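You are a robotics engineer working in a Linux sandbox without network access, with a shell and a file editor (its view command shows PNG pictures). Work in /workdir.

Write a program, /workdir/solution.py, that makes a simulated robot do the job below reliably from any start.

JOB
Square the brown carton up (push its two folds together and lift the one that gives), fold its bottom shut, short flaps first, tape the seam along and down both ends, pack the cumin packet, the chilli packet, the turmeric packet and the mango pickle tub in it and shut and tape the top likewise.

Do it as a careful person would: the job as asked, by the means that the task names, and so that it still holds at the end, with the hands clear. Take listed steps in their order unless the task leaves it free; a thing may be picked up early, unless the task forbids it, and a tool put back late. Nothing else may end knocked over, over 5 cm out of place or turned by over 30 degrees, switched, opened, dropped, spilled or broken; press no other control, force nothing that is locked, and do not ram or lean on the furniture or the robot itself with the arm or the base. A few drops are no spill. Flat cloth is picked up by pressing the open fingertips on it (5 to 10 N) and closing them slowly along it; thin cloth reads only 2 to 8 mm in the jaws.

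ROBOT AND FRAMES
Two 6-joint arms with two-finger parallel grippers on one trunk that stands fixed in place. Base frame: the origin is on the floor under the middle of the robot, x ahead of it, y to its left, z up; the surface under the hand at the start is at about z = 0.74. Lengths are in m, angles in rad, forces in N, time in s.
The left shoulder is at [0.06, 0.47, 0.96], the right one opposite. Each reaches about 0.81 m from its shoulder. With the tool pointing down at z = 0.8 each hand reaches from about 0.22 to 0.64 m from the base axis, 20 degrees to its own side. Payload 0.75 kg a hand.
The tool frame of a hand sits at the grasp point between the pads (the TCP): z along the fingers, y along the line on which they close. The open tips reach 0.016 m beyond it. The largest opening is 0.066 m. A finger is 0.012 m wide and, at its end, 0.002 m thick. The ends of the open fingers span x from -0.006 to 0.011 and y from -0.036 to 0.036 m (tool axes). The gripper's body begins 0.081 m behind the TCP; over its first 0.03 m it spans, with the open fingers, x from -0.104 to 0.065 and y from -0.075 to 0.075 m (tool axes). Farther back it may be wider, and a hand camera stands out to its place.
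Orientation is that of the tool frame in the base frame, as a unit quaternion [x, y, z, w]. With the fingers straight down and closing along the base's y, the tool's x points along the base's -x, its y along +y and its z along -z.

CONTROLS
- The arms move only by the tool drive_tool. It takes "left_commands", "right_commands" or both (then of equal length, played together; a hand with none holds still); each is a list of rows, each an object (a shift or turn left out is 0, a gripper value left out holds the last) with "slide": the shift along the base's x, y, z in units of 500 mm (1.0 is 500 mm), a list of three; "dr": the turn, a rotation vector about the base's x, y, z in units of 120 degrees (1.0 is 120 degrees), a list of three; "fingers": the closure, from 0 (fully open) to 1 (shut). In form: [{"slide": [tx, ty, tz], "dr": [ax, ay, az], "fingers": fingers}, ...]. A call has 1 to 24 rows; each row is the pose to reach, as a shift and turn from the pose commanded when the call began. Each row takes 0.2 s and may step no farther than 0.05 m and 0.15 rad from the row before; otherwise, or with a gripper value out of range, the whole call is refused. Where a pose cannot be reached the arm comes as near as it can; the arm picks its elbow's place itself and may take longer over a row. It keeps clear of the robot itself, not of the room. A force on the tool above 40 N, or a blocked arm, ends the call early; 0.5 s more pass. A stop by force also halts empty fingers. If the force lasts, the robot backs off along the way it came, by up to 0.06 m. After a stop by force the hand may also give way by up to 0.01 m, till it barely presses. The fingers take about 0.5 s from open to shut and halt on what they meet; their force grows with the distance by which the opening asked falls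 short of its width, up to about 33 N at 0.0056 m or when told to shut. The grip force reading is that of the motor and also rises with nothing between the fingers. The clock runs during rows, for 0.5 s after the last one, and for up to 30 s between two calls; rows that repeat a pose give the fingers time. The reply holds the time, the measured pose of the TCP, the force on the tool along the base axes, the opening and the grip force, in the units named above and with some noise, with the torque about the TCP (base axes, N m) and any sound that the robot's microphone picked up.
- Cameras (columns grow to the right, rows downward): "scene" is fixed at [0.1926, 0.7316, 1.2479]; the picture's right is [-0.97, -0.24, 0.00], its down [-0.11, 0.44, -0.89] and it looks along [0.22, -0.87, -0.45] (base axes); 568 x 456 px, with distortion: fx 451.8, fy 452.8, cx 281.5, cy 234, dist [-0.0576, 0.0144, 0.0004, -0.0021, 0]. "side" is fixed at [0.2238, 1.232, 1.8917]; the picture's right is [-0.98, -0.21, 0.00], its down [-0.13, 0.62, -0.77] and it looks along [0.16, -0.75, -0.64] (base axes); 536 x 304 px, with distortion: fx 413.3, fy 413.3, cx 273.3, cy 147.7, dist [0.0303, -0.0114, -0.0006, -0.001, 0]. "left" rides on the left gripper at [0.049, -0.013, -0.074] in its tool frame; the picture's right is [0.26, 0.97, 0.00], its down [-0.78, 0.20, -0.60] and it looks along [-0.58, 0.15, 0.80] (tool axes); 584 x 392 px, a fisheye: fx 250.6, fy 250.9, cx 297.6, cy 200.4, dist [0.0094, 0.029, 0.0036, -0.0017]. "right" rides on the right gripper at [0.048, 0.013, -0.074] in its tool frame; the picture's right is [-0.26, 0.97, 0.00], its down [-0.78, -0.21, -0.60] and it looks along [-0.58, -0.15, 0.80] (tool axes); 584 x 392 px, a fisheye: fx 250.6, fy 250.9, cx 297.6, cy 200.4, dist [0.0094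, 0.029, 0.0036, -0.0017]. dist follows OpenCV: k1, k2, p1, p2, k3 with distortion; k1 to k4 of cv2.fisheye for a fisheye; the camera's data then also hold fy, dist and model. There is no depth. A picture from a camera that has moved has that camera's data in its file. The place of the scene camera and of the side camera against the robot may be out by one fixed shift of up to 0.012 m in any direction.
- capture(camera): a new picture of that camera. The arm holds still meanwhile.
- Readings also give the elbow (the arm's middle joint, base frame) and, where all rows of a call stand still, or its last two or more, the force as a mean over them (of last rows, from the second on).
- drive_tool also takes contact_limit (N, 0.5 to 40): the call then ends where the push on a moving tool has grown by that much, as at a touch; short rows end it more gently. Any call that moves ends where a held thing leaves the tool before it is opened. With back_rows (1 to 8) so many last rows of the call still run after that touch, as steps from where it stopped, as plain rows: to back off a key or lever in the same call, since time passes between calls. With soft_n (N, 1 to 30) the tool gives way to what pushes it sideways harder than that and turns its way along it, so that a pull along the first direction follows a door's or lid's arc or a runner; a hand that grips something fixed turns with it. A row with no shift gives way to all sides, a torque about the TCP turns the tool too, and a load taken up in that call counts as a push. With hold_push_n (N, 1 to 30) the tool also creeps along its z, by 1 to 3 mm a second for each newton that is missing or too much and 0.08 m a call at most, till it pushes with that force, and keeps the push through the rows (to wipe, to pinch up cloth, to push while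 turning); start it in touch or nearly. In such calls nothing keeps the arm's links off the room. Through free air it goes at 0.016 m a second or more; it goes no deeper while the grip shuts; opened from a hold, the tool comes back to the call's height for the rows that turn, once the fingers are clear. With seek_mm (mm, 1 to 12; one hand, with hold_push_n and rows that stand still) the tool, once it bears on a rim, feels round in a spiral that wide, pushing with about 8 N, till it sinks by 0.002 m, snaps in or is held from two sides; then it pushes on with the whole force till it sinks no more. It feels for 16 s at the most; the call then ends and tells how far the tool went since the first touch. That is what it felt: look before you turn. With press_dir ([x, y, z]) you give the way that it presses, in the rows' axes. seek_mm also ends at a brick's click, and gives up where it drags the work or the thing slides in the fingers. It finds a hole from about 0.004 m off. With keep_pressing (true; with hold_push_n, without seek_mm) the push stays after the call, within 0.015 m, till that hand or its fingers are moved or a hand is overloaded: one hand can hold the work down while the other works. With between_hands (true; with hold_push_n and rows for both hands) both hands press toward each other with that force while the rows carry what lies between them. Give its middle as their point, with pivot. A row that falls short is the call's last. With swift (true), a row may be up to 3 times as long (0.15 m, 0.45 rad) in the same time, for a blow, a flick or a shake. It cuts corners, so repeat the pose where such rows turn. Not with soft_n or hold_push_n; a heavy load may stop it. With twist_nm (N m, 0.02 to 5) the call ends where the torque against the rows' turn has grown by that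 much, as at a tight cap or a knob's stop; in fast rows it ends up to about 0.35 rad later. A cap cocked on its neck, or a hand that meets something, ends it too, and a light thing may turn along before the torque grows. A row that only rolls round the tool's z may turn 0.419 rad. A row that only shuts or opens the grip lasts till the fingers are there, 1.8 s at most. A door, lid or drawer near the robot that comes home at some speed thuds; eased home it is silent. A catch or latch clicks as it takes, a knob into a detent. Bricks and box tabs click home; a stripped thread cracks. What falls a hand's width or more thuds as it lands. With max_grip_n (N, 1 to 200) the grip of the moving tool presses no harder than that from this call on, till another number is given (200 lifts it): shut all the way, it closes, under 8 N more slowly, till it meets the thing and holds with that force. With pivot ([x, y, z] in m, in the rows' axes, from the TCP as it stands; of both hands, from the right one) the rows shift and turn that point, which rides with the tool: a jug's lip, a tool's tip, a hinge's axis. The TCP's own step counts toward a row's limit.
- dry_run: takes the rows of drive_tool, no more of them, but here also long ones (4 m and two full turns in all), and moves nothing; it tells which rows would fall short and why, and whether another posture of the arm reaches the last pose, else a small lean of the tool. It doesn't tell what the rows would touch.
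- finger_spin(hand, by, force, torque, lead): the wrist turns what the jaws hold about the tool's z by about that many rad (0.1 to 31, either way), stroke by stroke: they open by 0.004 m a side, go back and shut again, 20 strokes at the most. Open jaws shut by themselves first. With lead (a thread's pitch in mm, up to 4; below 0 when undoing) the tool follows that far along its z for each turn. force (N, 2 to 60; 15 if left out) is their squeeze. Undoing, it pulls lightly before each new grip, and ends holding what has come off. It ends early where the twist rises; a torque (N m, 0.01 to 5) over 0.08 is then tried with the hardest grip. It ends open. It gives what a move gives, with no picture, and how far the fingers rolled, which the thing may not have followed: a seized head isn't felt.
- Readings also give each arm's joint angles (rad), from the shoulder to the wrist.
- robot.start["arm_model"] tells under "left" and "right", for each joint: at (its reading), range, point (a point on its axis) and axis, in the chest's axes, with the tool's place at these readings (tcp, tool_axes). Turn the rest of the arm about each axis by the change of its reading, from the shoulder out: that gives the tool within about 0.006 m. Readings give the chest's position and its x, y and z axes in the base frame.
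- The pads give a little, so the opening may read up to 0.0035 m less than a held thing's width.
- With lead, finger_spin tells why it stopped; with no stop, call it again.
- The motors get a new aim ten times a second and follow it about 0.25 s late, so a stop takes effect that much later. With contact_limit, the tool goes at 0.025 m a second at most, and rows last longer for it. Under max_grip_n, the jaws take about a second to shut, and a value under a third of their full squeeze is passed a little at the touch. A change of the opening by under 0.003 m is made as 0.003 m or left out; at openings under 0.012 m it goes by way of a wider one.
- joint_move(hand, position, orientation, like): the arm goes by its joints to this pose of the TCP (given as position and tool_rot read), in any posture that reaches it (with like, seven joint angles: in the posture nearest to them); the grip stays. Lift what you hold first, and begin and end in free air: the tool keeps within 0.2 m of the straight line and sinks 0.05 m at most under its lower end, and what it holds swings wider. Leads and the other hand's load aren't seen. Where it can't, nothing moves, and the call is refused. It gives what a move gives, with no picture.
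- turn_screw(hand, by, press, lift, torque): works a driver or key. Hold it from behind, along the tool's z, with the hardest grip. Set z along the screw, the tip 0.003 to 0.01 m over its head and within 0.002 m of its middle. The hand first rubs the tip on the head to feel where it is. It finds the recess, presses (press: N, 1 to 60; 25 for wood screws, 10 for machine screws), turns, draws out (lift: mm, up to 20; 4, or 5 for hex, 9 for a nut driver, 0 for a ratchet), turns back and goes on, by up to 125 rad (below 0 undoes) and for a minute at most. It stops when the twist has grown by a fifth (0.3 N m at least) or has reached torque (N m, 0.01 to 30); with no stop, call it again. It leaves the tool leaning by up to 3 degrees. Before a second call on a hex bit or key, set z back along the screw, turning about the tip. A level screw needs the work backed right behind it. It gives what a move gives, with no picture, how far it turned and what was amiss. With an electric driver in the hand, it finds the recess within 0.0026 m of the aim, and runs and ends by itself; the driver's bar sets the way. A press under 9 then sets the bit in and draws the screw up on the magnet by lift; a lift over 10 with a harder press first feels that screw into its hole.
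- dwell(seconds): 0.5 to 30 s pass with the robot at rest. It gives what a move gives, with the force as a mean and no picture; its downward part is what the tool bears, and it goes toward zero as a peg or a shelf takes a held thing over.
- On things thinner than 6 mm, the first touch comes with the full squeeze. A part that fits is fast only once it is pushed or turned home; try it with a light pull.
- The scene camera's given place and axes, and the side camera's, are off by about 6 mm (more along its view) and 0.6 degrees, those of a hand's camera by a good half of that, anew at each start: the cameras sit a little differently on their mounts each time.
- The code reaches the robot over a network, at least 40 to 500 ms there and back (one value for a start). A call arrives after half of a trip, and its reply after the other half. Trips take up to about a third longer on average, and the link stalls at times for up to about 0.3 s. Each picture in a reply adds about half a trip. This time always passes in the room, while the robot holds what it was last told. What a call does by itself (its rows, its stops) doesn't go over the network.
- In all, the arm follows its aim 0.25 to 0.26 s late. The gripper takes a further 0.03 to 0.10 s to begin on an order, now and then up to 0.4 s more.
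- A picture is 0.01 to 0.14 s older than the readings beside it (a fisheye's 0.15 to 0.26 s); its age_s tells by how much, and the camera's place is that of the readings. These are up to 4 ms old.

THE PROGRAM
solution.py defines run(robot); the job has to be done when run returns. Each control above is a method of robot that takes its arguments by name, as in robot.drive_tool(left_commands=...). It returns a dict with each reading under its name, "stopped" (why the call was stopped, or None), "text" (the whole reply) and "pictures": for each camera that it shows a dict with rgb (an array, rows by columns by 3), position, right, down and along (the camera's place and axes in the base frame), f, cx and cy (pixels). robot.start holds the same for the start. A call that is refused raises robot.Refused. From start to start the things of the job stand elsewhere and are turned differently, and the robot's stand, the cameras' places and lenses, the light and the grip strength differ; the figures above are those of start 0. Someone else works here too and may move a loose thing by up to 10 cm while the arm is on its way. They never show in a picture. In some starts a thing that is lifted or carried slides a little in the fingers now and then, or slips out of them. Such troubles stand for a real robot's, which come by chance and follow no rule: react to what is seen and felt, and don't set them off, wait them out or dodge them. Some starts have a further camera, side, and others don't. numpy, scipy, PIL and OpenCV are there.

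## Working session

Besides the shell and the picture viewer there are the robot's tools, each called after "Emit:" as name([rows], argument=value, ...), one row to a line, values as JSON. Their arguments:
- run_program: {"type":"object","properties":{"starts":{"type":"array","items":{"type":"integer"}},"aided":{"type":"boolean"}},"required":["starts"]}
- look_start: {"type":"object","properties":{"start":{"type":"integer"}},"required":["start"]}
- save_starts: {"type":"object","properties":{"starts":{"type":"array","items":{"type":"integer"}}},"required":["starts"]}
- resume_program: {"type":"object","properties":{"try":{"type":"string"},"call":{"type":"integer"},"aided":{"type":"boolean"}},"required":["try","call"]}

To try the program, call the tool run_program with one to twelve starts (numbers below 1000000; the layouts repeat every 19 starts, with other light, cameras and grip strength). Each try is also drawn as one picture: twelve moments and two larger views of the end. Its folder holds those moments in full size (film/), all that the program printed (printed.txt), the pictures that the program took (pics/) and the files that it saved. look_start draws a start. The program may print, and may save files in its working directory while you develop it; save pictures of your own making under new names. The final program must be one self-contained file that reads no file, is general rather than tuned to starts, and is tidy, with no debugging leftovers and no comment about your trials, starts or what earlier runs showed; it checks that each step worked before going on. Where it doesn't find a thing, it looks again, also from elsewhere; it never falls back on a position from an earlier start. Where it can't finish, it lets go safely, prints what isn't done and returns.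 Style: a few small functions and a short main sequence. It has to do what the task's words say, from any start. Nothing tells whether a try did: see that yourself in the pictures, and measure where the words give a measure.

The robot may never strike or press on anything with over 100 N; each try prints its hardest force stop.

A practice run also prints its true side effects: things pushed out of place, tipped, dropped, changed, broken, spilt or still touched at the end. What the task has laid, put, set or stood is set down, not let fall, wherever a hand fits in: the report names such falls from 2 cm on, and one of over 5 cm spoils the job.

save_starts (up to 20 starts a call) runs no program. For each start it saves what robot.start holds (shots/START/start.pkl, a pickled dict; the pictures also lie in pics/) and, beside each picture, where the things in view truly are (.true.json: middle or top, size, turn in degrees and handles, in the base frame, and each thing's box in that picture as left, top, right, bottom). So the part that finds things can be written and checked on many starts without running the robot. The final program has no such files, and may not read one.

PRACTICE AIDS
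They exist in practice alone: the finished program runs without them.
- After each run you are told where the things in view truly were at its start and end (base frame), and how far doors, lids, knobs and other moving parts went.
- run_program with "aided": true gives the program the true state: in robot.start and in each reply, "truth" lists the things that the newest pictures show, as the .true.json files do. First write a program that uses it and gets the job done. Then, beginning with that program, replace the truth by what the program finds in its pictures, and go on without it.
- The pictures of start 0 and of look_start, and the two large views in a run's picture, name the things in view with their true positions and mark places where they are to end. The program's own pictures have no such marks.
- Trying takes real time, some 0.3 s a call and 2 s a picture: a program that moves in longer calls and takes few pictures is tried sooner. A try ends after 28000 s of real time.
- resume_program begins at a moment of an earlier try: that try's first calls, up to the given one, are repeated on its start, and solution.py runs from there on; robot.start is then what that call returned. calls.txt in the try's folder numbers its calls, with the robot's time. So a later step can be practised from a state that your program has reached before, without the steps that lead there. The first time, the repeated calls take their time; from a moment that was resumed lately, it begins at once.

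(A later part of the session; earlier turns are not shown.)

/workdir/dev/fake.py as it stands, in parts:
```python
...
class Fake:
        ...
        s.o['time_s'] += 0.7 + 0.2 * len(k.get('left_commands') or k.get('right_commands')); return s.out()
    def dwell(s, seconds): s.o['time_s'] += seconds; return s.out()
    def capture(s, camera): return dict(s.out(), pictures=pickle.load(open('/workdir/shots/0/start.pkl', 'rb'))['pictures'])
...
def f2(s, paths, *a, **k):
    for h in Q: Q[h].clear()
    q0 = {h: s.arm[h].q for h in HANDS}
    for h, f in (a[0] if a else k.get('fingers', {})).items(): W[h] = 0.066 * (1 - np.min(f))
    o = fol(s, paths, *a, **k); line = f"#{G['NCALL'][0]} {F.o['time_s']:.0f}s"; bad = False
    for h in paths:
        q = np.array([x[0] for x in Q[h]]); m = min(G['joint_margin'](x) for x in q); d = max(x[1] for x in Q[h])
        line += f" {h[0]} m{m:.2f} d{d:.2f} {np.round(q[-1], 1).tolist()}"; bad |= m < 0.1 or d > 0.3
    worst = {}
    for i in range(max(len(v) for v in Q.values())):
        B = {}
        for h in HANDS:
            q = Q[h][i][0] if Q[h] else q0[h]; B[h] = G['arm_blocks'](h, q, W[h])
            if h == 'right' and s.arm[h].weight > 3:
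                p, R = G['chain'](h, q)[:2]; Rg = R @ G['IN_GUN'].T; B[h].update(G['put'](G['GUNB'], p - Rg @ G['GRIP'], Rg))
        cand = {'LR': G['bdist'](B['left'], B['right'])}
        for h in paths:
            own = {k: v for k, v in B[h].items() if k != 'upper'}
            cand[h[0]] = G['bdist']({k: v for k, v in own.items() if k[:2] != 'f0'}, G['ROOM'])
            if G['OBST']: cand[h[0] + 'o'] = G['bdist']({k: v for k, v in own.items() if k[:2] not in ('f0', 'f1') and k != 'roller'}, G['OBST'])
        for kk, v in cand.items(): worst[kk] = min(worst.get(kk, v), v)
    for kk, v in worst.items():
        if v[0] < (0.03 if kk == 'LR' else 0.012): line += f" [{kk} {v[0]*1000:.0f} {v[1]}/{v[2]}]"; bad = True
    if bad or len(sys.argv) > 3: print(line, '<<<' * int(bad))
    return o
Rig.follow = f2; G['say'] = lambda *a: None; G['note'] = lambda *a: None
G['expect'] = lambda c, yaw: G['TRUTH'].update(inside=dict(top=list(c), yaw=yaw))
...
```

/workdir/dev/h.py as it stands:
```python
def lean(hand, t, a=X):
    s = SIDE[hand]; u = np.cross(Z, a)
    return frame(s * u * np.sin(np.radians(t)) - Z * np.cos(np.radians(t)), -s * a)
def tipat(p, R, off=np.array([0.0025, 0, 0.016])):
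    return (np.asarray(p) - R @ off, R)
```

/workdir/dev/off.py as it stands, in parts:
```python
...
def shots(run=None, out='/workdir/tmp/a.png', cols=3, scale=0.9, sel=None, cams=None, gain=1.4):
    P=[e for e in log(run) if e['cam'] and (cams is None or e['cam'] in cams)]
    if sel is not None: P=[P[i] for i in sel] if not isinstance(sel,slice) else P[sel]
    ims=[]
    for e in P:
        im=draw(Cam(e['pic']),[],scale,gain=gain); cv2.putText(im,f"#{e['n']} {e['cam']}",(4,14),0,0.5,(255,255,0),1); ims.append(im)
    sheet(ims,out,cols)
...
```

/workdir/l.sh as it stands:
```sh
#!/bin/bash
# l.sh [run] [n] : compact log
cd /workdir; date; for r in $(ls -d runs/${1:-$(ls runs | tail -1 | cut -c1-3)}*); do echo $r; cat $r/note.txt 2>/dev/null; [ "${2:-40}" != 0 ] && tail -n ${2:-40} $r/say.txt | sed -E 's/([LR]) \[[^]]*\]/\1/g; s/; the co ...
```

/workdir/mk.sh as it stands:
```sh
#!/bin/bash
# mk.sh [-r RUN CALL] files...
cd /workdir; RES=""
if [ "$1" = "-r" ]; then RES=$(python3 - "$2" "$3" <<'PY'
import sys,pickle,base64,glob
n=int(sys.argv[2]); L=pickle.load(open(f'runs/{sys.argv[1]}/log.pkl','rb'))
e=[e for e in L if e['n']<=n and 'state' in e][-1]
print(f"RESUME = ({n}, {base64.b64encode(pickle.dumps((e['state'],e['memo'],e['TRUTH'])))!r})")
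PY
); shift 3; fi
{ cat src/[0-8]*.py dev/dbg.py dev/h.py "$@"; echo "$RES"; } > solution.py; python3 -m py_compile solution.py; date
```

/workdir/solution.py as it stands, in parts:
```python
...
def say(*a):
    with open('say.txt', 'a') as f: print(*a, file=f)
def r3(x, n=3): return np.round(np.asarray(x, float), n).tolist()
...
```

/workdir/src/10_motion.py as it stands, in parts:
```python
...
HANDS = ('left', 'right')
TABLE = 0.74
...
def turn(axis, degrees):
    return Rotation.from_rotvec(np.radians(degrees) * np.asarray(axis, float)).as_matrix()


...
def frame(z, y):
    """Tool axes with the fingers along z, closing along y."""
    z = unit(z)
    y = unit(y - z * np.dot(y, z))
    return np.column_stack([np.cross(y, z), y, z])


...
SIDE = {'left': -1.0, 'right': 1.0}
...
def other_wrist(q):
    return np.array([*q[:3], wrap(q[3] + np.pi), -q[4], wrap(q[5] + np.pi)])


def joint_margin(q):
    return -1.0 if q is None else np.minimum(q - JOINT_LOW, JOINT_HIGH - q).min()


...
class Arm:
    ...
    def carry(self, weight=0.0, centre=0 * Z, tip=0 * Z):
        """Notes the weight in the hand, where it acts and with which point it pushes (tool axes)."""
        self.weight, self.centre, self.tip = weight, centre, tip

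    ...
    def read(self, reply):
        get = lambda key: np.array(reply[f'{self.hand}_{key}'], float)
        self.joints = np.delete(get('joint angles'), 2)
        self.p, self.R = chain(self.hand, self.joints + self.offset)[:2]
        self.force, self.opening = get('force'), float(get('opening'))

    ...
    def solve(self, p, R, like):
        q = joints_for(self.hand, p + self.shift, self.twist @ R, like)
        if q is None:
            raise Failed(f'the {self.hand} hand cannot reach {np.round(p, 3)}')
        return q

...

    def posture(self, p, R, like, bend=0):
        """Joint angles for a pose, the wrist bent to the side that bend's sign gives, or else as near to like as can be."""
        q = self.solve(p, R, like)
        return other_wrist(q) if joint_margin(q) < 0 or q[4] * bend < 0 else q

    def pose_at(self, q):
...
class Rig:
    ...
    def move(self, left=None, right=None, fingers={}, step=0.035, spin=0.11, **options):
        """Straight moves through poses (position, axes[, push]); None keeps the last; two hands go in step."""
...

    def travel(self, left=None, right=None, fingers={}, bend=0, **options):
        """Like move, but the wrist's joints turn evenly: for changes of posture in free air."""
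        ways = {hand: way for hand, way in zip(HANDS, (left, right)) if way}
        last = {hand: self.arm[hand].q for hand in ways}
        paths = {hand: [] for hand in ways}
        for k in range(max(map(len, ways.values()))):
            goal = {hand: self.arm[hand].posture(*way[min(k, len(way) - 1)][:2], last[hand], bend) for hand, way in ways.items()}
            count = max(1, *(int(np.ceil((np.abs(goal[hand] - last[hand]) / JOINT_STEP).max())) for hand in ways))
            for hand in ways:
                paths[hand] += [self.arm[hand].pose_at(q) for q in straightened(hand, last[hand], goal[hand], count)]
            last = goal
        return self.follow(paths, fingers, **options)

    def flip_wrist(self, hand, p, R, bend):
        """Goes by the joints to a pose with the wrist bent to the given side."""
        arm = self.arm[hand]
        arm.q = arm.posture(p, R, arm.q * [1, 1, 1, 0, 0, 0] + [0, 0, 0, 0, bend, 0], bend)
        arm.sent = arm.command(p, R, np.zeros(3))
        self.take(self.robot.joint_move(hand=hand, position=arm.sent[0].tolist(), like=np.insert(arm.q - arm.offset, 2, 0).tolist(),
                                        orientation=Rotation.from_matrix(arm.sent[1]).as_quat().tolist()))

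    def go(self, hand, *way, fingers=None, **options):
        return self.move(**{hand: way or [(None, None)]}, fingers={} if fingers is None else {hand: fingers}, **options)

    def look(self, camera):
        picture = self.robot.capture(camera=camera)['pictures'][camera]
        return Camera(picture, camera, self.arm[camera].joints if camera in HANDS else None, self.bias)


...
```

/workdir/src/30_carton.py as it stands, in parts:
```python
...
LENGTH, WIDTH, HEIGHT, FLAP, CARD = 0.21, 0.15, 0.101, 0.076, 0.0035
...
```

View /workdir/tmp/a.png

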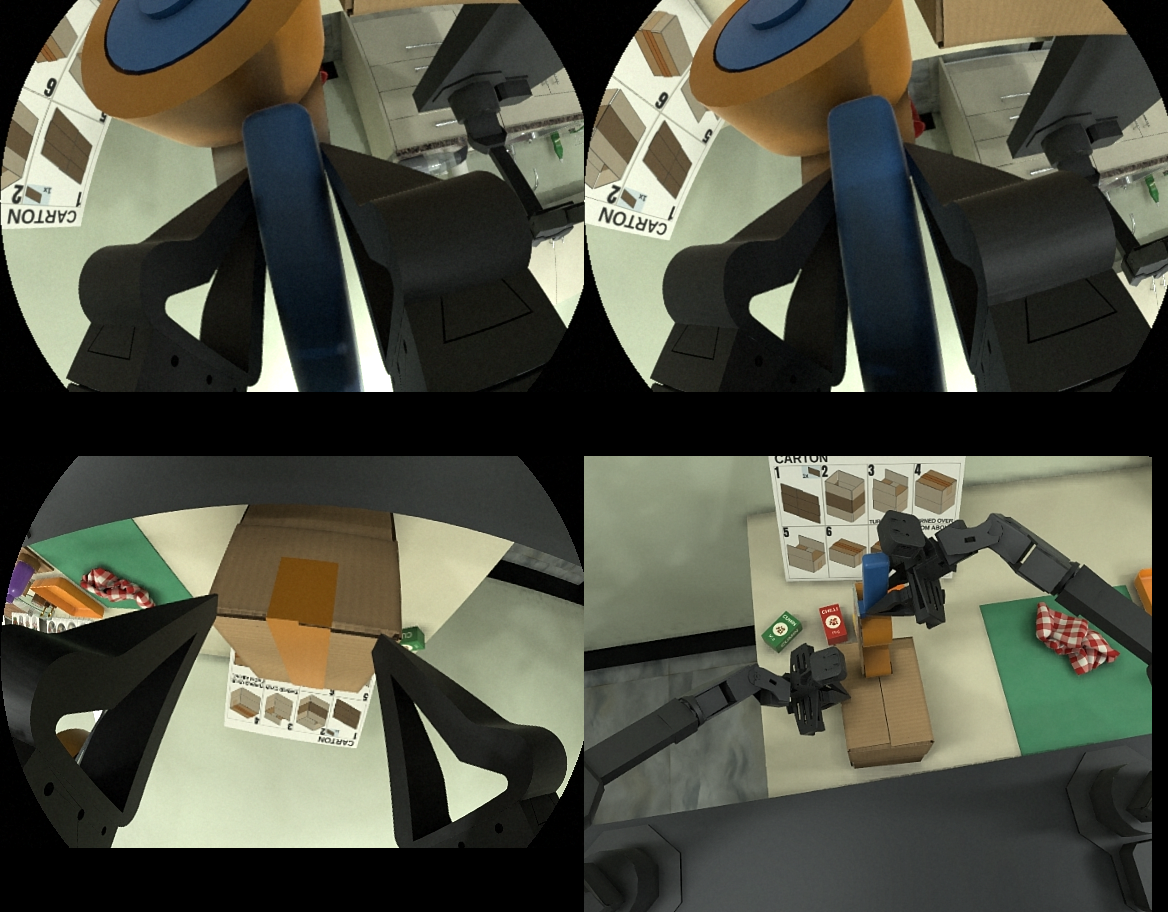

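```bash
cd /workdir; cat >> src/10_motion.py <<'E'

def leaning(toward, degrees):
    """Tool axes with the fingers pointing down and so many degrees toward a level direction, the hand camera behind."""
    side = np.cross(Z, toward)
    return turn(side, -degrees) @ frame(-Z, side)


def tip_at(point, R):
    """The pose with the middle of the fingertips at a point."""
    return np.asarray(point) - R @ [0.0025, 0, 0.016], R


def touching(point, R, normal, opening=0.0):
    """The pose in which the fingertips just touch a plane at a point."""
    return tip_at(point + normal * (np.abs(normal @ R[:, :2]) @ [0.0075, opening / 2 + 0.003]), R)


def both(pose, *steps):
    """The ways of the two hands through pose(hand, *step)."""
    return [[pose(hand, *step) for step in steps] for hand in HANDS]


def park(rig, *hands):
    rig.travel(**{hand: [([0.30, -SIDE[hand] * 0.30, 1.04], leaning(X, 0))] for hand in hands}, fingers={hand: 0 for hand in hands})


E
cat >> src/30_carton.py <<'E'


class Carton:
    """The standing carton: its middle on the table, the heading of its seam and the bends of its upper flaps."""

    def __init__(self, middle, yaw, upright):
        self.middle, self.yaw, self.upright = np.append(middle[:2], 0), yaw, upright
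        self.rim = TABLE + HEIGHT + (0.002 if upright else FLAP - 0.001)
        self.flaps = np.zeros(4)

    @property
    def axes(self):
        return turn(Z, self.yaw)

    def at(self, along=0.0, across=0.0, up=0.0):
        """A point, from the middle of the rim."""
        return self.middle + self.axes @ [along, across, self.rim + up]

    def flap(self, index, angle, radius, sideways=0.0):
        """A point on the outer face of an upper flap, and that face's normal."""
        out = turn(Z, self.yaw + 90 * (index - 1)) @ X
        side = np.cross(Z, out)
        bend = turn(side, -angle)
        hinge = self.at(up=-0.004 * (index % 2)) + out * ((LENGTH if index % 2 else WIDTH) + CARD) / 2
        return hinge + bend @ (Z * radius + out * CARD / 2) + side * sideways, bend @ out

    def moved(self, middle, yaw):
        """Notes a move; the seam's heading is kept between -45 and 135 degrees."""
        halves = int((yaw + 45) // 180)
        self.middle, self.yaw, self.flaps = np.append(middle[:2], 0), yaw - 180 * halves, np.roll(self.flaps, 2 * halves)


E
cat > src/50_closing.py <<'E'
# ---------------------------------------------------------------- folding the flaps

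def fold_short_flaps(rig, box):
    """With the seam across the table, bends both short flaps well past level, so that they stay nearly shut."""
    def pose(hand, angle, off=0.0, radius=0.05):
        s, inward = SIDE[hand], box.axes[:, 0] * SIDE[hand]
        point, normal = box.flap(2 + int(s), angle, radius, s * 0.02)
        R = turn(box.axes[:, 0], -12) @ turn(np.cross(Z, inward), -np.interp(angle, [0, 45, 125], [42, 36, 22])) @ frame(-Z, box.axes[:, 0])
        return *touching(point + normal * off, R, normal), -normal * 3 * (off == 0)

    rig.travel(*both(pose, (0, 0.04, 0.11)), fingers=dict(left=1, right=1))
    rig.move(*both(pose, (0, 0.018)))
    rig.move(*both(pose, *[(angle,) for angle in np.linspace(5, 130, 9)]), free=False, step=0.013)
    rig.robot.dwell(seconds=8)
    rig.move(*both(pose, (105,), (85,), (68, 0.004), (60, 0.03), (60, 0.08)), free=False, step=0.02)
    box.flaps[[1, 3]] = 76


def fold_near_flap(rig, box, pincher):
    """One hand holds the short flaps level while the other bends the near long flap over them."""
    holder, inward = HANDS[pincher == 'left'], box.axes[:, 0] * SIDE[pincher]

    def hold(up):
        return tip_at(box.at(0, -0.028, up), turn(box.axes[:, 0], 4) @ frame(-Z, box.axes[:, 0]))

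    def pinch(angle, depth):
        point, normal = box.flap(2, angle, 0.058)
        return tip_at(point - normal * CARD / 2 - inward * (0.101 - depth), frame(inward, normal * SIDE[pincher]))

    rig.travel(**{holder: [hold(0.1)], pincher: [pinch(0, -0.07)]}, fingers=dict(left=0, right=0))
    rig.move(**{holder: [hold(0.045)], pincher: [pinch(0, -0.02)]})
    rig.go(holder, hold(-0.018), free=False, step=0.01)
    rig.go(pincher, pinch(0, 0.018), step=0.015)
    rig.go(pincher, fingers=1, free=False)
    rig.go(pincher, *[pinch(angle, 0.018) for angle in (15, 30, 45)], free=False, spin=0.09)
    rig.go(holder, hold(0.09), free=False)
    rig.go(pincher, *[pinch(angle, 0.018) for angle in (60, 78)], free=False, spin=0.09)
    rig.robot.dwell(seconds=5)
    rig.go(pincher, *[pinch(angle, 0.018) for angle in (60, 45)], free=False)
    rig.go(pincher, fingers=0.7, free=False)
    rig.go(pincher, pinch(45, -0.05), free=False)
    rig.go(pincher, (rig.arm[pincher].p + Z * 0.1, None), free=False)
    box.flaps[:] = 0, 88, 42, 88


def swing(rig, box, flap, goal, by):
    """The left hand takes an upright long flap and slides the carton to the goal, turning it by so many degrees."""
    heading = box.yaw + 90 * (flap - 1)

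    def pose(share, up):
        Q = turn(Z, heading + by * share)
        return box.at(up=up) + (goal - box.middle) * share + Q @ X * (WIDTH + CARD) / 2, Q @ leaning(-Y, 0)

    rig.travel([pose(0, 0.115)], fingers=dict(left=0.2))
    rig.go('left', pose(0, 0.055), step=0.015)
    rig.go('left', fingers=1, free=False)
    rig.go('left', *[pose(share, 0.057) for share in np.linspace(0.1, 1, 10)], free=False, step=0.015, spin=0.08)
    rig.go('left', fingers=0.3, free=False)
    rig.go('left', pose(1, 0.12))
    box.moved(goal, box.yaw + by)


def fold_long_flaps(rig, box):
    """With the seam pointing away, creases the right long flap and then the left one."""
    def pose(hand, angle, off=0.0, radius=0.05, push=0.0):
        point, normal = box.flap(1 - int(SIDE[hand]), angle, radius)
        return *touching(point + normal * off, leaning(box.axes[:, 1] * SIDE[hand], 46), normal), -normal * push

    rig.travel([pose('left', 0, 0.04, 0.11)], [pose('right', 20, 0.05, 0.11)], fingers=dict(left=1, right=1))
    rig.move([pose('left', 0, 0.02)], [pose('right', 30, 0.015)])
    for hand, first in (('right', 40), ('left', 0)):
        rig.go(hand, *[pose(hand, angle) for angle in range(first, 86, 14)], pose(hand, 90, push=11), free=False, step=0.014)
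    rig.robot.dwell(seconds=6)
    rig.move(*both(pose, (70,), (50, 0.008), (40, 0.06)), free=False, step=0.02)
    box.flaps[:] = 52, 88, 52, 88


def hold_seam(rig, box):
    """The left hand's open fingers press both long flaps down at the near end."""
    def pose(up):
        return touching(box.at(-0.08, 0, 0.002 + up), leaning(box.axes[:, 0], 25), Z, 0.066)

    rig.travel([pose(0.09)], fingers=dict(left=0))
    rig.go('left', pose(0.06))
    rig.go('left', pose(0.008), (*pose(0), -Z * 18), free=False, step=0.012)
    box.flaps[:] = 90


def hold_edge(rig, box):
    """The left hand leaves the seam to the tape and holds the carton down by its left flap."""
    def pose(up):
        return touching(box.at(0, 0.06, 0.003 + up), box.axes @ turn(X, -40) @ leaning(X, 10), Z)

    p = rig.arm['left'].p + Z * 0.02
    rig.go('left', (p, None), free=False)
    rig.go('left', (p + box.axes @ [0, 0.08, 0.02], None), pose(0.03), fingers=1)
    rig.go('left', pose(0.005), (*pose(0), -Z * 14), step=0.01, free=False)


E
cat > src/60_taping.py <<'E'
# ---------------------------------------------------------------- the tape gun

# In the gun's own axes as it lies: x from the handle to the nose, z up.
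GRIP, ROLLER, NOSE, BALANCE = np.array([[-0.045, -0.017, -0.007], [0.141, -0.051, 0], [0.15, -0.051, -0.029], [0.03, -0.005, -0.005]])
HOLD = frame(turn(Y, -38) @ -Z, -Y)
ROLLER_RADIUS, GUN_WEIGHT = 0.0115, 4.2


def tipped(gun, angle, up=0.0, yaw=0.0):
    """The hand on the handle of the gun, which is raised on its nose by an angle."""
    p, G = gun
    rise = (turn(Y, angle) @ (GRIP - NOSE) - GRIP + NOSE)[2]
    return p + G @ GRIP + Z * (rise + up), turn(Z, yaw) @ G @ turn(Y, angle) @ HOLD


def take_gun(rig, gun):
    """Raises the gun on its nose before it is lifted, so that it hangs from the fingers and doesn't turn in them."""
    rig.travel(None, [tipped(gun, 0, 0.2)], fingers=dict(right=0))
    rig.go('right', tipped(gun, 0, 0.04))
    rig.go('right', tipped(gun, 0), step=0.015)
    rig.go('right', fingers=1, free=False)
    rig.go('right', *[(*tipped(gun, angle), Z * 3) for angle in (10, 25, 40, 55)], free=False)
    rig.arm['right'].carry(GUN_WEIGHT, HOLD.T @ (BALANCE - GRIP), HOLD.T @ (ROLLER - GRIP))
    rig.go('right', tipped(gun, 60, 0.04, -10), tipped(gun, 75, 0.12, -50))


def put_gun(rig, gun):
    rig.go('right', tipped(gun, 75, 0.12, -50), tipped(gun, 60, 0.04, -10), tipped(gun, 50, 0.02))
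    rig.go('right', tipped(gun, 45), free=False, step=0.01)
    rig.arm['right'].carry(GUN_WEIGHT / 2)
    rig.go('right', *[tipped(gun, angle) for angle in (30, 15, 5, 0)], free=False, step=0.015)
    rig.arm['right'].carry()
    rig.go('right', fingers=0, free=False)
    rig.go('right', tipped(gun, 0, 0.04), tipped(gun, 0, 0.15), free=False)


def roll_tape(rig, box):
    """Rolls the tape up the far wall, along the seam and down the near wall, and pulls it off."""
    far, near = LENGTH / 2 + 0.006 + ROLLER_RADIUS, -LENGTH / 2 - 0.002 - ROLLER_RADIUS

    def pose(along, up, lean, forward=0.0, down=0.0, across=0.0):
        G = box.axes @ turn(Y, -lean) @ np.column_stack([-Z, X, -Y])
        return box.at(along, across, up + 0.003 + ROLLER_RADIUS) + G @ (GRIP - ROLLER), G @ HOLD, box.axes @ [forward, 0, -down]

    def roll(*way, **options):
        rig.go('right', *[pose(*step) for step in way], **{'free': False, **options})

    roll((far + 0.03, 0.03, 0, 0, 0, -0.1), (far + 0.03, 0.01, 0), (far + 0.02, -0.04, 0), free=True)
    roll((far + 0.015, -0.068, 0), free=True)
    roll((far, -0.068, 0, -5), step=0.005)
    roll((far, -0.015, 0, -5), step=0.008)
    roll((far - 0.003, 0.003, 0, -1), (far - 0.018, 0.004, 0, -2), step=0.006)
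    roll((far - 0.025, -0.002, 2, 0, 10), (far - 0.075, -0.002, 3, 0, 10), step=0.008)
    hold_edge(rig, box)
    roll((near + 0.11, -0.002, 10, 0, 10), (near + 0.06, -0.002, 25, 0, 8), (near + 0.025, 0, 52, 0, 6), step=0.01, spin=0.06)
    roll((near + 0.005, 0, 54, 0, 5), (near - 0.008, -0.006, 54, 0, 2), (near - 0.006, -0.018, 54), step=0.005)
    roll((near, -0.018, 54, 9), (near, -0.068, 54, 9), step=0.006)
    roll((near, -0.068, 42, 4), (near - 0.03, -0.06, 40), step=0.008, spin=0.05)
    roll((near - 0.04, 0.05, 32), step=0.02)
    rig.go('left', (rig.arm['left'].p + box.axes @ [0, 0.02, 0.05], None), free=False)
    roll((near, 0.07, 20, 0, 0, -0.12), (0.06, 0.06, 0, 0, 0, -0.2))


E
cat > dev/aid.py <<'E'
def flaps(): return {''.join(w[0] for w in k.split()[:2]): round(v['now']) for k, v in TRUTH.items() if 'flap' in k and abs(v['now']) > 2 and v['n'] == NCALL[0]}
def true_box():
    t = TRUTH['inside']; f, b = TRUTH['brown carton'], TRUTH.get('back wall')
    if b and min(f['n'], b['n']) > t['n']: return np.round((np.array(f['centre']) + b['centre']) / 2 * [1, 1, 0], 3), f['yaw']
    return np.array(t['top']) * [1, 1, 0], t['yaw']
def aided_locate(box):
    c, yaw = true_box(); yaw += 180 * np.round((box.yaw - yaw) / 180)
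    say('   locate: off by', r3((c - box.middle) * 1000, 0), round(yaw - box.yaw), flaps())
    if 'FAKE' not in globals(): box.moved(c, yaw)
def true_gun():
    t = TRUTH['blue tape gun']; return np.array(t['centre']), turn(Z, t['yaw'])
E
cat > dev/e26.py <<'E'
def trial(rig):
    box = Carton([0.29, 0.014], 90, True); aided_locate(box); QUIET[0] = True
    fold_short_flaps(rig, box); aided_locate(box)
    fold_near_flap(rig, box, 'left'); aided_locate(box); QUIET[0] = False
    park(rig, 'right'); rig.look('right')
    swing(rig, box, 0, np.array([0.385, 0.07, 0]), 72); aided_locate(box); QUIET[0] = True
    fold_long_flaps(rig, box); aided_locate(box); rig.look('left'); rig.look('right')
    gun = true_gun(); take_gun(rig, gun); rig.look('right')
    hold_seam(rig, box); aided_locate(box); QUIET[0] = False
    roll_tape(rig, box); aided_locate(box); QUIET[0] = True
    put_gun(rig, gun); say(true_gun()[0], gun[0]); park(rig, *HANDS); rig.look('scene'); rig.look('left'); rig.look('right')
E
sed -i 's/ dev\/h.py / dev\/aid.py /' mk.sh
sed -i "s/^G\['expect'\].*/G['FAKE'] = 1/; /gun_in_hand/d; s/G\['IN_GUN'\]/G['HOLD']/" dev/fake.py
python3 - <<'E'
s=open('/workdir/dev/fake.py').read()
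s=s.replace("    def dwell(","    def joint_move(s, **k): return s.out()\n    def dwell(")
open('/workdir/dev/fake.py','w').write(s)
E
./mk.sh -r 047_start4 219 dev/e26.py; python3 dev/fake.py 047_start4 219
```

```text
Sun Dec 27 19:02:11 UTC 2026
#225 438s l m0.27 d0.13 [0.4, 0.4, 2.7, -1.2, -1.6, -0.0] r m0.41 d0.12 [1.0, 0.8, 0.6, 0.1, 1.7, 1.0] [l 8 fish/platform] <<<
#226 439s l m0.27 d0.11 [0.7, 0.5, 2.7, -1.0, -1.5, 0.0] r m0.41 d0.09 [1.0, 0.8, 0.8, 0.1, 1.6, 1.0] [l 3 fish/platform] <<<
#228 443s l m0.33 d0.05 [0.8, 0.5, 2.6, -0.8, -1.5, 0.1] [l 3 fish/platform] <<<
#229 444s l m0.37 d0.00 [0.8, 0.5, 2.6, -0.8, -1.5, 0.1] [l 3 fish/platform] <<<
#230 446s l m0.37 d0.10 [0.7, 0.6, 2.4, -0.9, -1.5, 0.9] [l 3 fish/platform] <<<
#265 527s r m0.04 d0.22 [0.6, 0.8, 0.7, 0.7, 0.9, -0.9] <<<
#273 544s l m-0.09 d6.26 [0.5, 0.4, 1.8, -2.2, -0.8, 2.7] <<<
#284 575s r m0.27 d0.05 [0.4, 0.4, 1.6, 0.1, 1.3, -2.8] [r 0 roller/table] <<<
end 591.7
```

```bash
cd /workdir; python3 - <<'E'
s=open('src/10_motion.py').read()
s=s.replace('''    def posture(self, p, R, like, bend=0):
        """Joint angles for a pose, the wrist bent to the side that bend's sign gives, or else as near to like as can be."""
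        q = self.solve(p, R, like)
        return other_wrist(q) if joint_margin(q) < 0 or q[4] * bend < 0 else q
''','''    def posture(self, p, R, bend):
        """Joint angles for a pose, the wrist bent to the side that bend's sign gives."""
        q = self.solve(p, R, self.q)
        return other_wrist(q) if q[4] * bend < 0 else q
''')
s=s.replace("def travel(self, left=None, right=None, fingers={}, bend=0, **options):","def travel(self, left=None, right=None, fingers={}, **options):")
s=s.replace("[:2], last[hand], bend) for hand","[:2], last[hand][4]) for hand")
s=s.replace("arm.posture(p, R, arm.q * [1, 1, 1, 0, 0, 0] + [0, 0, 0, 0, bend, 0], bend)","arm.posture(p, R, bend)")
open('src/10_motion.py','w').write(s)
s=open('dev/fake.py').read()
s=s.replace('''line += f" {h[0]} m{m:.2f} d{d:.2f} {np.round(q[-1], 1).tolist()}"; bad |= m < 0.1 or d > 0.3''','''b = np.abs(q[:, 4]).min(); line += f" {h[0]} m{m:.2f} d{d:.2f} b{b:.2f} {np.round(q[-1], 1).tolist()}".replace(', ', ','); bad |= m < 0.1 or d > 0.3 or b < 0.2''')
s=s.replace("    if bad or len(sys.argv) > 3: print(line","    fr = sys._getframe(1)\n    while fr.f_code.co_name in ('move', 'go', 'travel', 'roll'): fr = fr.f_back\n    if bad or len(sys.argv) > 3: print(fr.f_code.co_name, line")
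s=s.replace("G['say'] = lambda *a: None","G['say'] = lambda *a: print(*a) if 'Traceback' in str(a[0]) else None")
open('dev/fake.py','w').write(s)
E
./mk.sh -r 047_start4 219 dev/e26.py; python3 dev/fake.py 047_start4 219 v | cut -c1-190 | head -64
```

```text
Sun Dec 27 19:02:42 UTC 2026
fold_short_flaps #220 418s l m0.83 d0.13 b0.60 [0.6,-0.1,2.3,0.9,0.6,-0.1] r m0.89 d0.13 b0.56 [0.7,-0.1,2.2,0.9,0.6,-0.0] 
fold_short_flaps #221 419s l m0.80 d0.18 b0.47 [0.7,0.0,2.3,1.2,0.5,-0.5] r m0.87 d0.17 b0.47 [0.7,0.1,2.2,1.2,0.5,-0.4] 
fold_short_flaps #222 422s l m0.83 d0.15 b0.36 [1.0,0.4,2.0,0.2,0.4,0.7] r m0.81 d0.14 b0.38 [1.0,0.4,1.9,0.2,0.4,0.8] 
fold_short_flaps #224 433s l m0.87 d0.16 b0.36 [0.8,-0.0,2.1,0.5,0.6,0.3] r m0.83 d0.15 b0.39 [0.9,0.0,2.0,0.5,0.6,0.4] 
fold_near_flap #226 442s l m0.00 d0.14 b0.62 [0.4,0.4,2.7,1.9,1.6,3.0] r m0.41 d0.10 b0.62 [1.0,0.8,0.6,0.1,1.7,1.0] [l 11 fish/platform] <<<
fold_near_flap #227 445s l m-0.09 d6.28 b1.58 [0.7,0.5,2.7,2.2,1.6,-3.1] r m0.41 d0.07 b1.59 [1.0,0.8,0.8,0.1,1.6,1.0] [l 9 fish/platform] <<<
fold_near_flap #228 447s r m0.36 d0.03 b1.42 [1.0,0.9,0.9,0.1,1.4,1.0] 
fold_near_flap #229 448s l m-0.07 d0.05 b1.53 [0.8,0.5,2.6,2.3,1.5,-3.1] [l 8 fish/platform] <<<
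fold_near_flap #230 449s l m-0.03 d0.00 b1.52 [0.8,0.5,2.6,2.3,1.5,-3.1] [l 8 fish/platform] <<<
fold_near_flap #231 452s l m0.06 d0.10 b1.51 [0.7,0.6,2.4,2.2,1.5,-2.3] [l 9 fish/platform] <<<
fold_near_flap #232 453s r m0.39 d0.11 b1.49 [1.0,0.8,0.7,0.1,1.7,1.0] 
fold_near_flap #233 456s l m0.53 d0.08 b1.52 [0.6,0.7,2.4,2.2,1.5,-1.7] 
fold_near_flap #235 462s l m0.55 d0.10 b1.52 [0.7,0.6,2.4,2.2,1.5,-2.3] 
fold_near_flap #236 463s l m0.66 d0.00 b1.52 [0.7,0.6,2.4,2.2,1.5,-2.3] 
fold_near_flap #237 465s l m0.54 d0.11 b1.56 [0.4,0.5,2.6,2.0,1.6,-2.3] 
fold_near_flap #238 466s l m0.49 d0.08 b1.43 [0.4,0.1,2.6,1.9,1.4,-2.0] 
park #239 470s r m0.45 d0.14 b1.55 [0.6,-0.2,1.8,-0.0,1.5,0.6] 
swing #241 474s l m0.52 d0.12 b1.44 [1.0,0.7,0.8,-0.0,1.6,-0.6] 
swing #242 476s l m0.44 d0.06 b1.48 [1.0,0.8,0.9,-0.0,1.5,-0.6] 
swing #243 476s l m0.44 d0.00 b1.48 [1.0,0.8,0.9,-0.0,1.5,-0.6] 
swing #244 481s l m0.46 d0.06 b1.26 [0.8,0.5,1.4,-0.1,1.3,0.4] 
swing #245 482s l m0.73 d0.00 b1.26 [0.8,0.5,1.4,-0.1,1.3,0.4] 
swing #246 483s l m0.75 d0.09 b1.35 [0.8,0.4,1.3,-0.1,1.4,0.4] 
fold_long_flaps #247 487s l m0.74 d0.13 b1.32 [0.3,0.3,1.6,0.8,1.3,-1.8] r m0.71 d0.08 b0.54 [0.9,0.2,1.8,0.7,0.5,-0.9] 
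fold_long_flaps #248 489s l m0.78 d0.05 b1.18 [0.4,0.4,1.7,0.9,1.2,-2.0] r m0.83 d0.09 b0.38 [0.9,0.4,1.8,0.9,0.4,-1.1] 
fold_long_flaps #249 491s r m0.64 d0.04 b0.34 [0.9,0.6,1.6,1.0,0.3,-1.2] 
fold_long_flaps #250 494s l m0.67 d0.03 b1.02 [0.5,0.6,1.7,0.9,1.0,-2.0] 
fold_long_flaps #252 502s l m0.68 d0.03 b1.03 [0.4,0.4,1.7,0.8,1.2,-1.9] r m0.65 d0.05 b0.34 [0.9,0.3,1.8,0.9,0.4,-1.1] 
take_gun #255 507s r m0.92 d0.13 b0.44 [0.6,-0.1,2.1,-0.6,0.6,-2.1] 
take_gun #256 510s r m0.83 d0.20 b0.40 [0.6,0.3,2.3,-1.5,0.4,-1.1] 
take_gun #257 511s r m0.73 d0.10 b0.45 [0.6,0.5,2.3,-1.9,0.5,-0.7] 
take_gun #258 512s r m0.73 d0.00 b0.48 [0.6,0.5,2.3,-1.9,0.5,-0.7] 
take_gun #259 516s r m0.33 d0.23 b0.37 [0.4,0.4,1.4,0.1,1.5,-2.7] 
take_gun #260 518s r m0.35 d0.10 b1.60 [0.2,0.3,1.2,0.5,1.8,-2.0] 
hold_seam #262 523s l m0.84 d0.14 b0.90 [1.1,0.1,1.8,-0.4,0.9,1.0] 
hold_seam #263 524s l m1.01 d0.08 b0.87 [1.1,0.2,1.8,-0.5,0.9,1.0] 
hold_seam #264 526s l m0.91 d0.03 b0.71 [1.1,0.3,1.9,-0.6,0.7,1.2] 
roll_tape #265 532s r m0.04 d0.22 b0.93 [0.6,0.8,0.7,0.7,0.9,-0.9] <<<
roll_tape #266 532s r m0.40 d0.12 b0.86 [0.6,0.8,0.8,0.7,0.9,-0.9] 
roll_tape #267 534s r m0.41 d0.03 b0.82 [0.7,0.8,0.9,0.7,0.8,-0.9] 
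roll_tape #268 536s r m0.44 d0.03 b0.84 [0.7,0.8,0.7,0.6,1.0,-0.8] 
roll_tape #269 538s r m0.44 d0.03 b0.96 [0.7,0.7,0.8,0.6,1.0,-0.8] 
roll_tape #270 541s r m0.52 d0.04 b0.74 [0.8,0.5,1.1,0.5,0.7,-0.8] 
hold_edge #271 542s l m0.92 d0.01 b0.72 [1.1,0.3,1.9,-0.5,0.8,1.1] 
hold_edge #272 545s l m0.86 d0.19 b0.58 [0.5,0.4,1.8,0.8,0.8,-0.3] 
hold_edge #273 547s l m0.79 d0.03 b0.79 [0.5,0.4,1.8,0.9,0.8,-0.5] 
roll_tape #275 555s r m0.69 d0.11 b0.45 [1.6,0.5,1.4,-1.4,0.8,0.7] 
roll_tape #276 558s r m0.61 d0.01 b0.80 [1.7,0.6,1.4,-1.4,0.9,0.7] 
roll_tape #277 561s r m0.54 d0.02 b0.84 [1.7,0.7,1.4,-1.5,0.8,0.9] 
roll_tape #278 563s r m0.56 d0.04 b0.67 [1.6,0.6,1.4,-1.3,0.7,0.8] 
roll_tape #279 565s r m0.69 d0.07 b0.70 [1.6,0.4,1.2,-0.8,0.8,0.3] 
roll_tape #280 567s l m0.82 d0.04 b0.83 [0.5,0.3,1.8,0.8,0.9,-0.4] 
roll_tape #281 570s r m0.91 d0.21 b0.55 [0.5,-0.0,1.7,0.8,0.9,-1.1] 
put_gun #282 575s r m0.27 d0.12 b1.04 [0.4,0.4,1.5,0.1,1.4,-2.8] 
put_gun #283 576s r m0.27 d0.05 b1.30 [0.4,0.4,1.6,0.1,1.3,-2.8] [r 0 roller/table] <<<
put_gun #284 581s r m0.30 d0.19 b0.27 [0.6,0.4,2.3,-1.9,0.3,-0.7] 
put_gun #285 582s r m0.78 d0.00 b0.34 [0.6,0.4,2.3,-1.9,0.3,-0.7] 
put_gun #286 584s r m0.81 d0.21 b0.32 [0.6,0.0,2.2,-0.7,0.5,-2.0] 
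park #288 593s l m0.71 d0.05 b0.94 [0.6,-0.2,1.9,-0.0,1.5,0.6] r m0.65 d0.13 b0.56 [0.6,-0.2,1.9,0.0,1.5,0.6] 
end 592.8
```

```bash
cd /workdir; python3 - <<'E'
s=open('src/50_closing.py').read()
s=s.replace("def fold_near_flap","def fold_far_flap").replace("bends the near long flap","bends the far long flap")
s=s.replace("box.at(0, -0.028, up), turn(box.axes[:, 0], 4) @ frame(-Z, box.axes[:, 0]))","box.at(0, 0.028, up), leaning(-box.axes[:, 1], 4) @ turn(Z, 180))")
s=s.replace("box.flap(2, angle, 0.058)","box.flap(0, angle, 0.058)").replace("box.flaps[:] = 0, 88, 42, 88","box.flaps[:] = 42, 88, 0, 88")
open('src/50_closing.py','w').write(s)
s=open('src/60_taping.py').read()
s=s.replace("roll((far + 0.03, 0.03, 0, 0, 0, -0.1), (far + 0.03, 0.01, 0), (far + 0.02, -0.04, 0), free=True)","roll((far + 0.02, 0.01, 0, 0, 0, -0.12), (far + 0.025, -0.03, 0, 0, 0, -0.03), free=True)")
open('src/60_taping.py','w').write(s)
E
sed -i "s/fold_near_flap/fold_far_flap/; s/swing(rig, box, 0, np.array(\[0.385, 0.07, 0\]), 72)/swing(rig, box, 2, np.array([0.385, 0.07, 0]), -108)/" dev/e26.py
./mk.sh -r 047_start4 219 dev/e26.py; python3 dev/fake.py 047_start4 219 v | cut -c1-190 | grep 'far_\|swing\|<<<'
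```

```text
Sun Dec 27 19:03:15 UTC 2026
fold_far_flap #226 441s l m0.65 d0.07 b0.62 [0.2,0.6,2.2,1.7,1.5,0.4] r m0.63 d0.14 b0.62 [1.2,0.6,1.0,-0.0,1.5,-2.0] 
fold_far_flap #227 442s l m0.63 d0.08 b1.46 [0.4,0.6,2.2,1.9,1.5,0.3] r m0.59 d0.08 b1.39 [1.2,0.6,1.1,-0.0,1.4,-2.0] 
fold_far_flap #228 444s r m0.52 d0.02 b1.23 [1.2,0.7,1.2,-0.1,1.2,-2.0] 
fold_far_flap #229 446s l m0.60 d0.04 b1.41 [0.5,0.6,2.1,2.0,1.4,0.4] 
fold_far_flap #230 447s l m0.60 d0.00 b1.41 [0.5,0.6,2.1,2.0,1.4,0.4] 
fold_far_flap #231 449s l m0.59 d0.10 b1.41 [0.5,0.6,2.2,2.0,1.4,-0.5] [LR 29 f0+/f3-] <<<
fold_far_flap #232 451s r m0.55 d0.08 b1.30 [1.2,0.6,1.0,-0.0,1.5,-2.0] 
fold_far_flap #233 453s l m0.51 d0.10 b1.45 [0.6,0.7,2.2,2.1,1.5,-1.2] 
fold_far_flap #235 460s l m0.53 d0.12 b1.45 [0.5,0.6,2.2,2.0,1.4,-0.5] 
fold_far_flap #236 460s l m0.59 d0.00 b1.45 [0.5,0.6,2.2,2.0,1.4,-0.5] 
fold_far_flap #237 462s l m0.61 d0.11 b1.49 [0.3,0.6,2.3,1.8,1.5,-0.6] 
fold_far_flap #238 463s l m0.69 d0.12 b1.44 [0.3,0.2,2.4,1.8,1.4,-0.3] 
swing #242 477s l m0.26 d0.13 b1.39 [1.3,0.4,1.3,-0.0,1.4,2.8] 
swing #243 479s l m0.24 d0.04 b1.27 [1.3,0.5,1.4,-0.0,1.3,2.8] 
swing #244 480s l m0.25 d0.00 b1.27 [1.3,0.5,1.4,-0.0,1.3,2.8] 
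swing #246 487s l m0.32 d0.08 b1.17 [0.8,0.5,1.4,-0.1,1.2,0.4] 
swing #247 488s l m0.73 d0.00 b1.25 [0.8,0.5,1.4,-0.1,1.2,0.4] 
swing #248 489s l m0.76 d0.09 b1.33 [0.8,0.4,1.3,-0.1,1.4,0.4] 
put_gun #285 581s r m0.27 d0.05 b1.30 [0.4,0.4,1.6,0.1,1.3,-2.8] [r 0 roller/table] <<<
```

Emit:
resume_program(try="047_start4", call=219, aided=true)

```text
start 4: the program ran to its end; ended at 605 s after 74 calls; force stops 0; side effects: none; picture: runs/048_start4/film.png
truly, at the start (base frame, m): brown carton middle [0.324, 0.039, 0.742], turned -80.0 degrees; cumin packet middle [0.566, 0.149, 0.758], turned -139.0 degrees; brown carton inside top [0.28, 0.032, 0.818], turned -80.0 degrees; chilli packet middle [0.566, 0.027, 0.758], turned -84.0 degrees; turmeric packet middle [0.535, -0.048, 0.758], turned -87.0 degrees; mango pickle tub middle [0.61, -0.126, 0.774], turned 177.0 degrees; brown carton back wall middle [0.349, -0.108, 0.751], turned to 178.0 degrees (shut 90.0, open 0.0); brown carton back bottom flap middle [0.261, -0.123, 0.751], turned to 0.0 degrees (shut 90.0, open 0.0); brown carton back top flap middle [0.437, -0.093, 0.751], turned to 0.0 degrees (shut 90.0, open 0.0); brown carton front bottom flap middle [0.236, 0.024, 0.742], turned to 0.0 degrees (shut 90.0, open 0.0); brown carton left wall middle [0.319, 0.069, 0.748], turned to 2.0 degrees (shut 90.0, open 0.0); brown carton left bottom flap middle [0.235, 0.055, 0.748], turned to 0.0 degrees (shut 90.0, open 0.0); brown carton front top flap middle [0.411, 0.054, 0.742], turned to 0.0 degrees (shut 90.0, open 0.0); blue tape gun middle [0.453, -0.262, 0.769], turned -3.0 degrees; brown carton left top flap middle [0.402, 0.083, 0.748], turned to 0.0 degrees (shut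 90.0, open 0.0)
truly, at the end (base frame, m): brown carton middle [0.411, 0.135, 0.792], turned -32.0 degrees; cumin packet middle [0.409, 0.01, 0.765], turned 142.0 degrees; chilli packet middle [0.575, 0.016, 0.758], turned -83.0 degrees; turmeric packet middle [0.546, -0.05, 0.758], turned -82.0 degrees; mango pickle tub middle [0.392, 0.112, 0.777], turned -156.0 degrees; brown carton front top flap middle [0.423, 0.154, 0.874], turned to -35.8 degrees (shut 90.0, open 0.0); brown carton left top flap middle [0.315, 0.106, 0.843], turned to 85.0 degrees (shut 90.0, open 0.0); brown carton left wall middle [0.282, 0.125, 0.793], turned to 87.4 degrees (shut 90.0, open 0.0); brown carton back top flap middle [0.35, 0.027, 0.867], turned to 50.7 degrees (shut 90.0, open 0.0); blue tape gun middle [0.467, -0.265, 0.769], turned 0.0 degrees; brown carton left bottom flap middle [0.315, 0.106, 0.746], turned to 89.7 degrees (shut 90.0, open 0.0); brown carton right top flap middle [0.429, 0.03, 0.84], turned to 88.7 degrees (shut 90.0, open 0.0); brown carton front bottom flap middle [0.39, 0.102, 0.742], turned to 89.9 degrees (shut 90.0, open 0.0); brown carton back wall middle [0.334, 0.002, 0.793], turned to 92.6 degrees (shut 90.0, open 0.0); duster middle [0.433, -0.534, 0.76], its own corners [[0.391, -0.571, 0.744], [0.347, -0.514, 0.756], [0.522, -0.511, 0.744], [0.496, -0.57, 0.745]], 24% lying open; brown carton right wall middle [0.462, 0.011, 0.792], turned to 87.4 degrees (shut 90.0, open 0.0)
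truly, parts that move: brown carton back wall turns from 90 (shut) to 0 (open) degrees: 178 at the start, 92.6 to 178 on the way, 92.6 at the end; brown carton back bottom flap turns from 90 (shut) to 0 (open) degrees: 0 at the start, 0 to 90.1 on the way, 89.9 at the end; brown carton back top flap turns from 90 (shut) to 0 (open) degrees: 0 at the start, -1.9 to 90.4 on the way, 50.7 at the end; brown carton front bottom flap turns from 90 (shut) to 0 (open) degrees: 0 at the start, 0 to 90.2 on the way, 89.9 at the end; brown carton left wall turns from 90 (shut) to 0 (open) degrees: 2 at the start, 2 to 87.4 on the way, 87.4 at the end; brown carton left bottom flap turns from 90 (shut) to 0 (open) degrees: 0 at the start, 0 to 89.9 on the way, 89.7 at the end; brown carton front top flap turns from 90 (shut) to 0 (open) degrees: 0 at the start, -63.1 to 1.5 on the way, -35.8 at the end; brown carton left top flap turns from 90 (shut) to 0 (open) degrees: 0 at the start, 0 to 127.3 on the way, 85 at the end
```

```bash
cd /workdir; ./l.sh 048 200 | cut -c1-190 | head -34 ; rm -f tmp/a.png; python3 -c "exec(open('dev/off.py').read()); shots(scale=0.6,cols=4)"
```

```text
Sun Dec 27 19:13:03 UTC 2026
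runs/048_start4
   locate: off by [1.0, 0.0, 0.0] 0 {'rb': 90, 'lb': 90}
   locate: off by [0.0, -1.0, 0.0] 0 {'rt': 76, 'lt': 76, 'rb': 90, 'lb': 90, 'bb': 90}
   locate: off by [0.0, 0.0, 0.0] 0 {'rt': 89, 'lt': 84, 'bt': 43, 'rb': 90, 'lb': 90, 'fb': 90}
#240 474s R e[-1,-2,-1] 0d F[6,5,3] o66 C [0.214, 0.013, 0.792] 90 90 btf=43.1 ltf=83.7  
#242 480s L e[-1,1,0] 0d F[-2,12,-2] o52 C [0.214, 0.013, 0.792] 90 90 btf=43.1 ltf=83.7  
#243 482s L e[1,0,-1] 1d F[1,0,3] o52 C [0.214, 0.013, 0.792] 90 90 btf=43.1 ltf=83.7  
#244 482s L e[2,1,-4] 1d F[4,-8,4] o2 C [0.213, 0.013, 0.792] 90 90 btf=43.1 ltf=83.7  
#246 490s L e[-2,0,-1] 1d F[-9,8,-3] o2 C [0.402, 0.149, 0.796] -18 91 btf=42.9 ltf=83.6  
#247 491s L e[-0,-1,-0] 1d F[-4,3,0] o46 C [0.402, 0.149, 0.792] -18 90 btf=42.9 ltf=83.6  
#248 492s L e[-1,0,0] 0d F[0,-1,-5] o46 C [0.402, 0.149, 0.792] -18 90 btf=42.9 ltf=83.6  
   locate: off by [-3.0, 5.0, 0.0] 0 {'rt': 89, 'lt': 84, 'bt': 43, 'rb': 90, 'lb': 90, 'bb': 90, 'fb': 90}
   locate: off by [-20.0, -45.0, 0.0] 2 {'rt': 88, 'lt': 87, 'bt': 42, 'rb': 90, 'lb': 90, 'bb': 90}
   locate: off by [0.0, 0.0, 0.0] 0 {'rt': 90, 'lt': 90, 'bt': 90, 'lb': 90, 'bb': 90, 'fb': 90}
#267 542s R e[-1,2,5] 0d F[-14,-10,-6] o22 C [0.383, 0.103, 0.792] -16 90   
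#268 542s R e[-1,-1,-1] 0d F[-15,-10,-4] o22 C [0.383, 0.103, 0.792] -16 90   
#269 544s R e[-4,5,-8] 1d F[20,10,-4] o22 C [0.383, 0.103, 0.792] -16 90   
#270 546s R e[-5,6,-9] 1d F[5,-1,-12] o22 C [0.383, 0.103, 0.792] -16 90   
#271 548s R e[-8,7,-4] 1d F[16,12,-1] o22 C [0.383, 0.103, 0.792] -16 90   
#272 551s R e[6,-4,1] 1d F[10,7,6] o22 C [0.383, 0.103, 0.792] -16 90   
#273 552s L e[0,-3,1] 1d F[2,-2,-5] o66 C [0.383, 0.103, 0.792] -16 90   
#274 556s L e[-4,-13,11] 2d F[-9,2,9] o0 C [0.407, 0.115, 0.792] -27 90 ftf=-7.7  
#275 558s L e[13,19,-10] 2d F[2,5,24] o0 C [0.406, 0.114, 0.792] -27 90 ftf=-62.9  
#277 565s R e[3,-1,-7] 1d F[1,-12,1] o22 C [0.406, 0.114, 0.792] -27 90 ftf=-63.1  
#278 568s R e[1,-1,-2] 1d F[-1,2,1] o22 C [0.406, 0.114, 0.792] -27 90 btf=52.5 ftf=-63.1 ltf=85.3  
#279 571s R e[24,-5,-3] 3d F[-6,4,1] o23 C [0.406, 0.111, 0.792] -25 90 btf=52.5 ftf=-62.8 ltf=85.3  
#280 574s R e[1,-1,-4] 0d F[0,-0,-10] o22 C [0.406, 0.111, 0.792] -25 90 btf=51.9 ftf=-62.9 ltf=85.2  
#281 576s R e[3,-2,-3] 0d F[-0,1,-10] o22 C [0.406, 0.111, 0.792] -25 90 btf=51.9 ftf=-63.0 ltf=85.2  
#282 577s L e[3,8,-11] 2d F[1,-0,-5] o0 C [0.41, 0.13, 0.792] -32 90 btf=50.8 ftf=-39.1 ltf=85.0  
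#283 581s R e[2,-2,-4] 1d F[-9,-4,-9] o22 C [0.41, 0.13, 0.792] -32 90 btf=50.7 ftf=-38.1 ltf=85.0  
   locate: off by [7.0, 34.0, 0.0] -16 {'rt': 89, 'lt': 85, 'bt': 51, 'ft': -38, 'lb': 90, 'fb': 90}
[ 0.467 -0.265  0.769] [ 0.468 -0.26   0.769]
```

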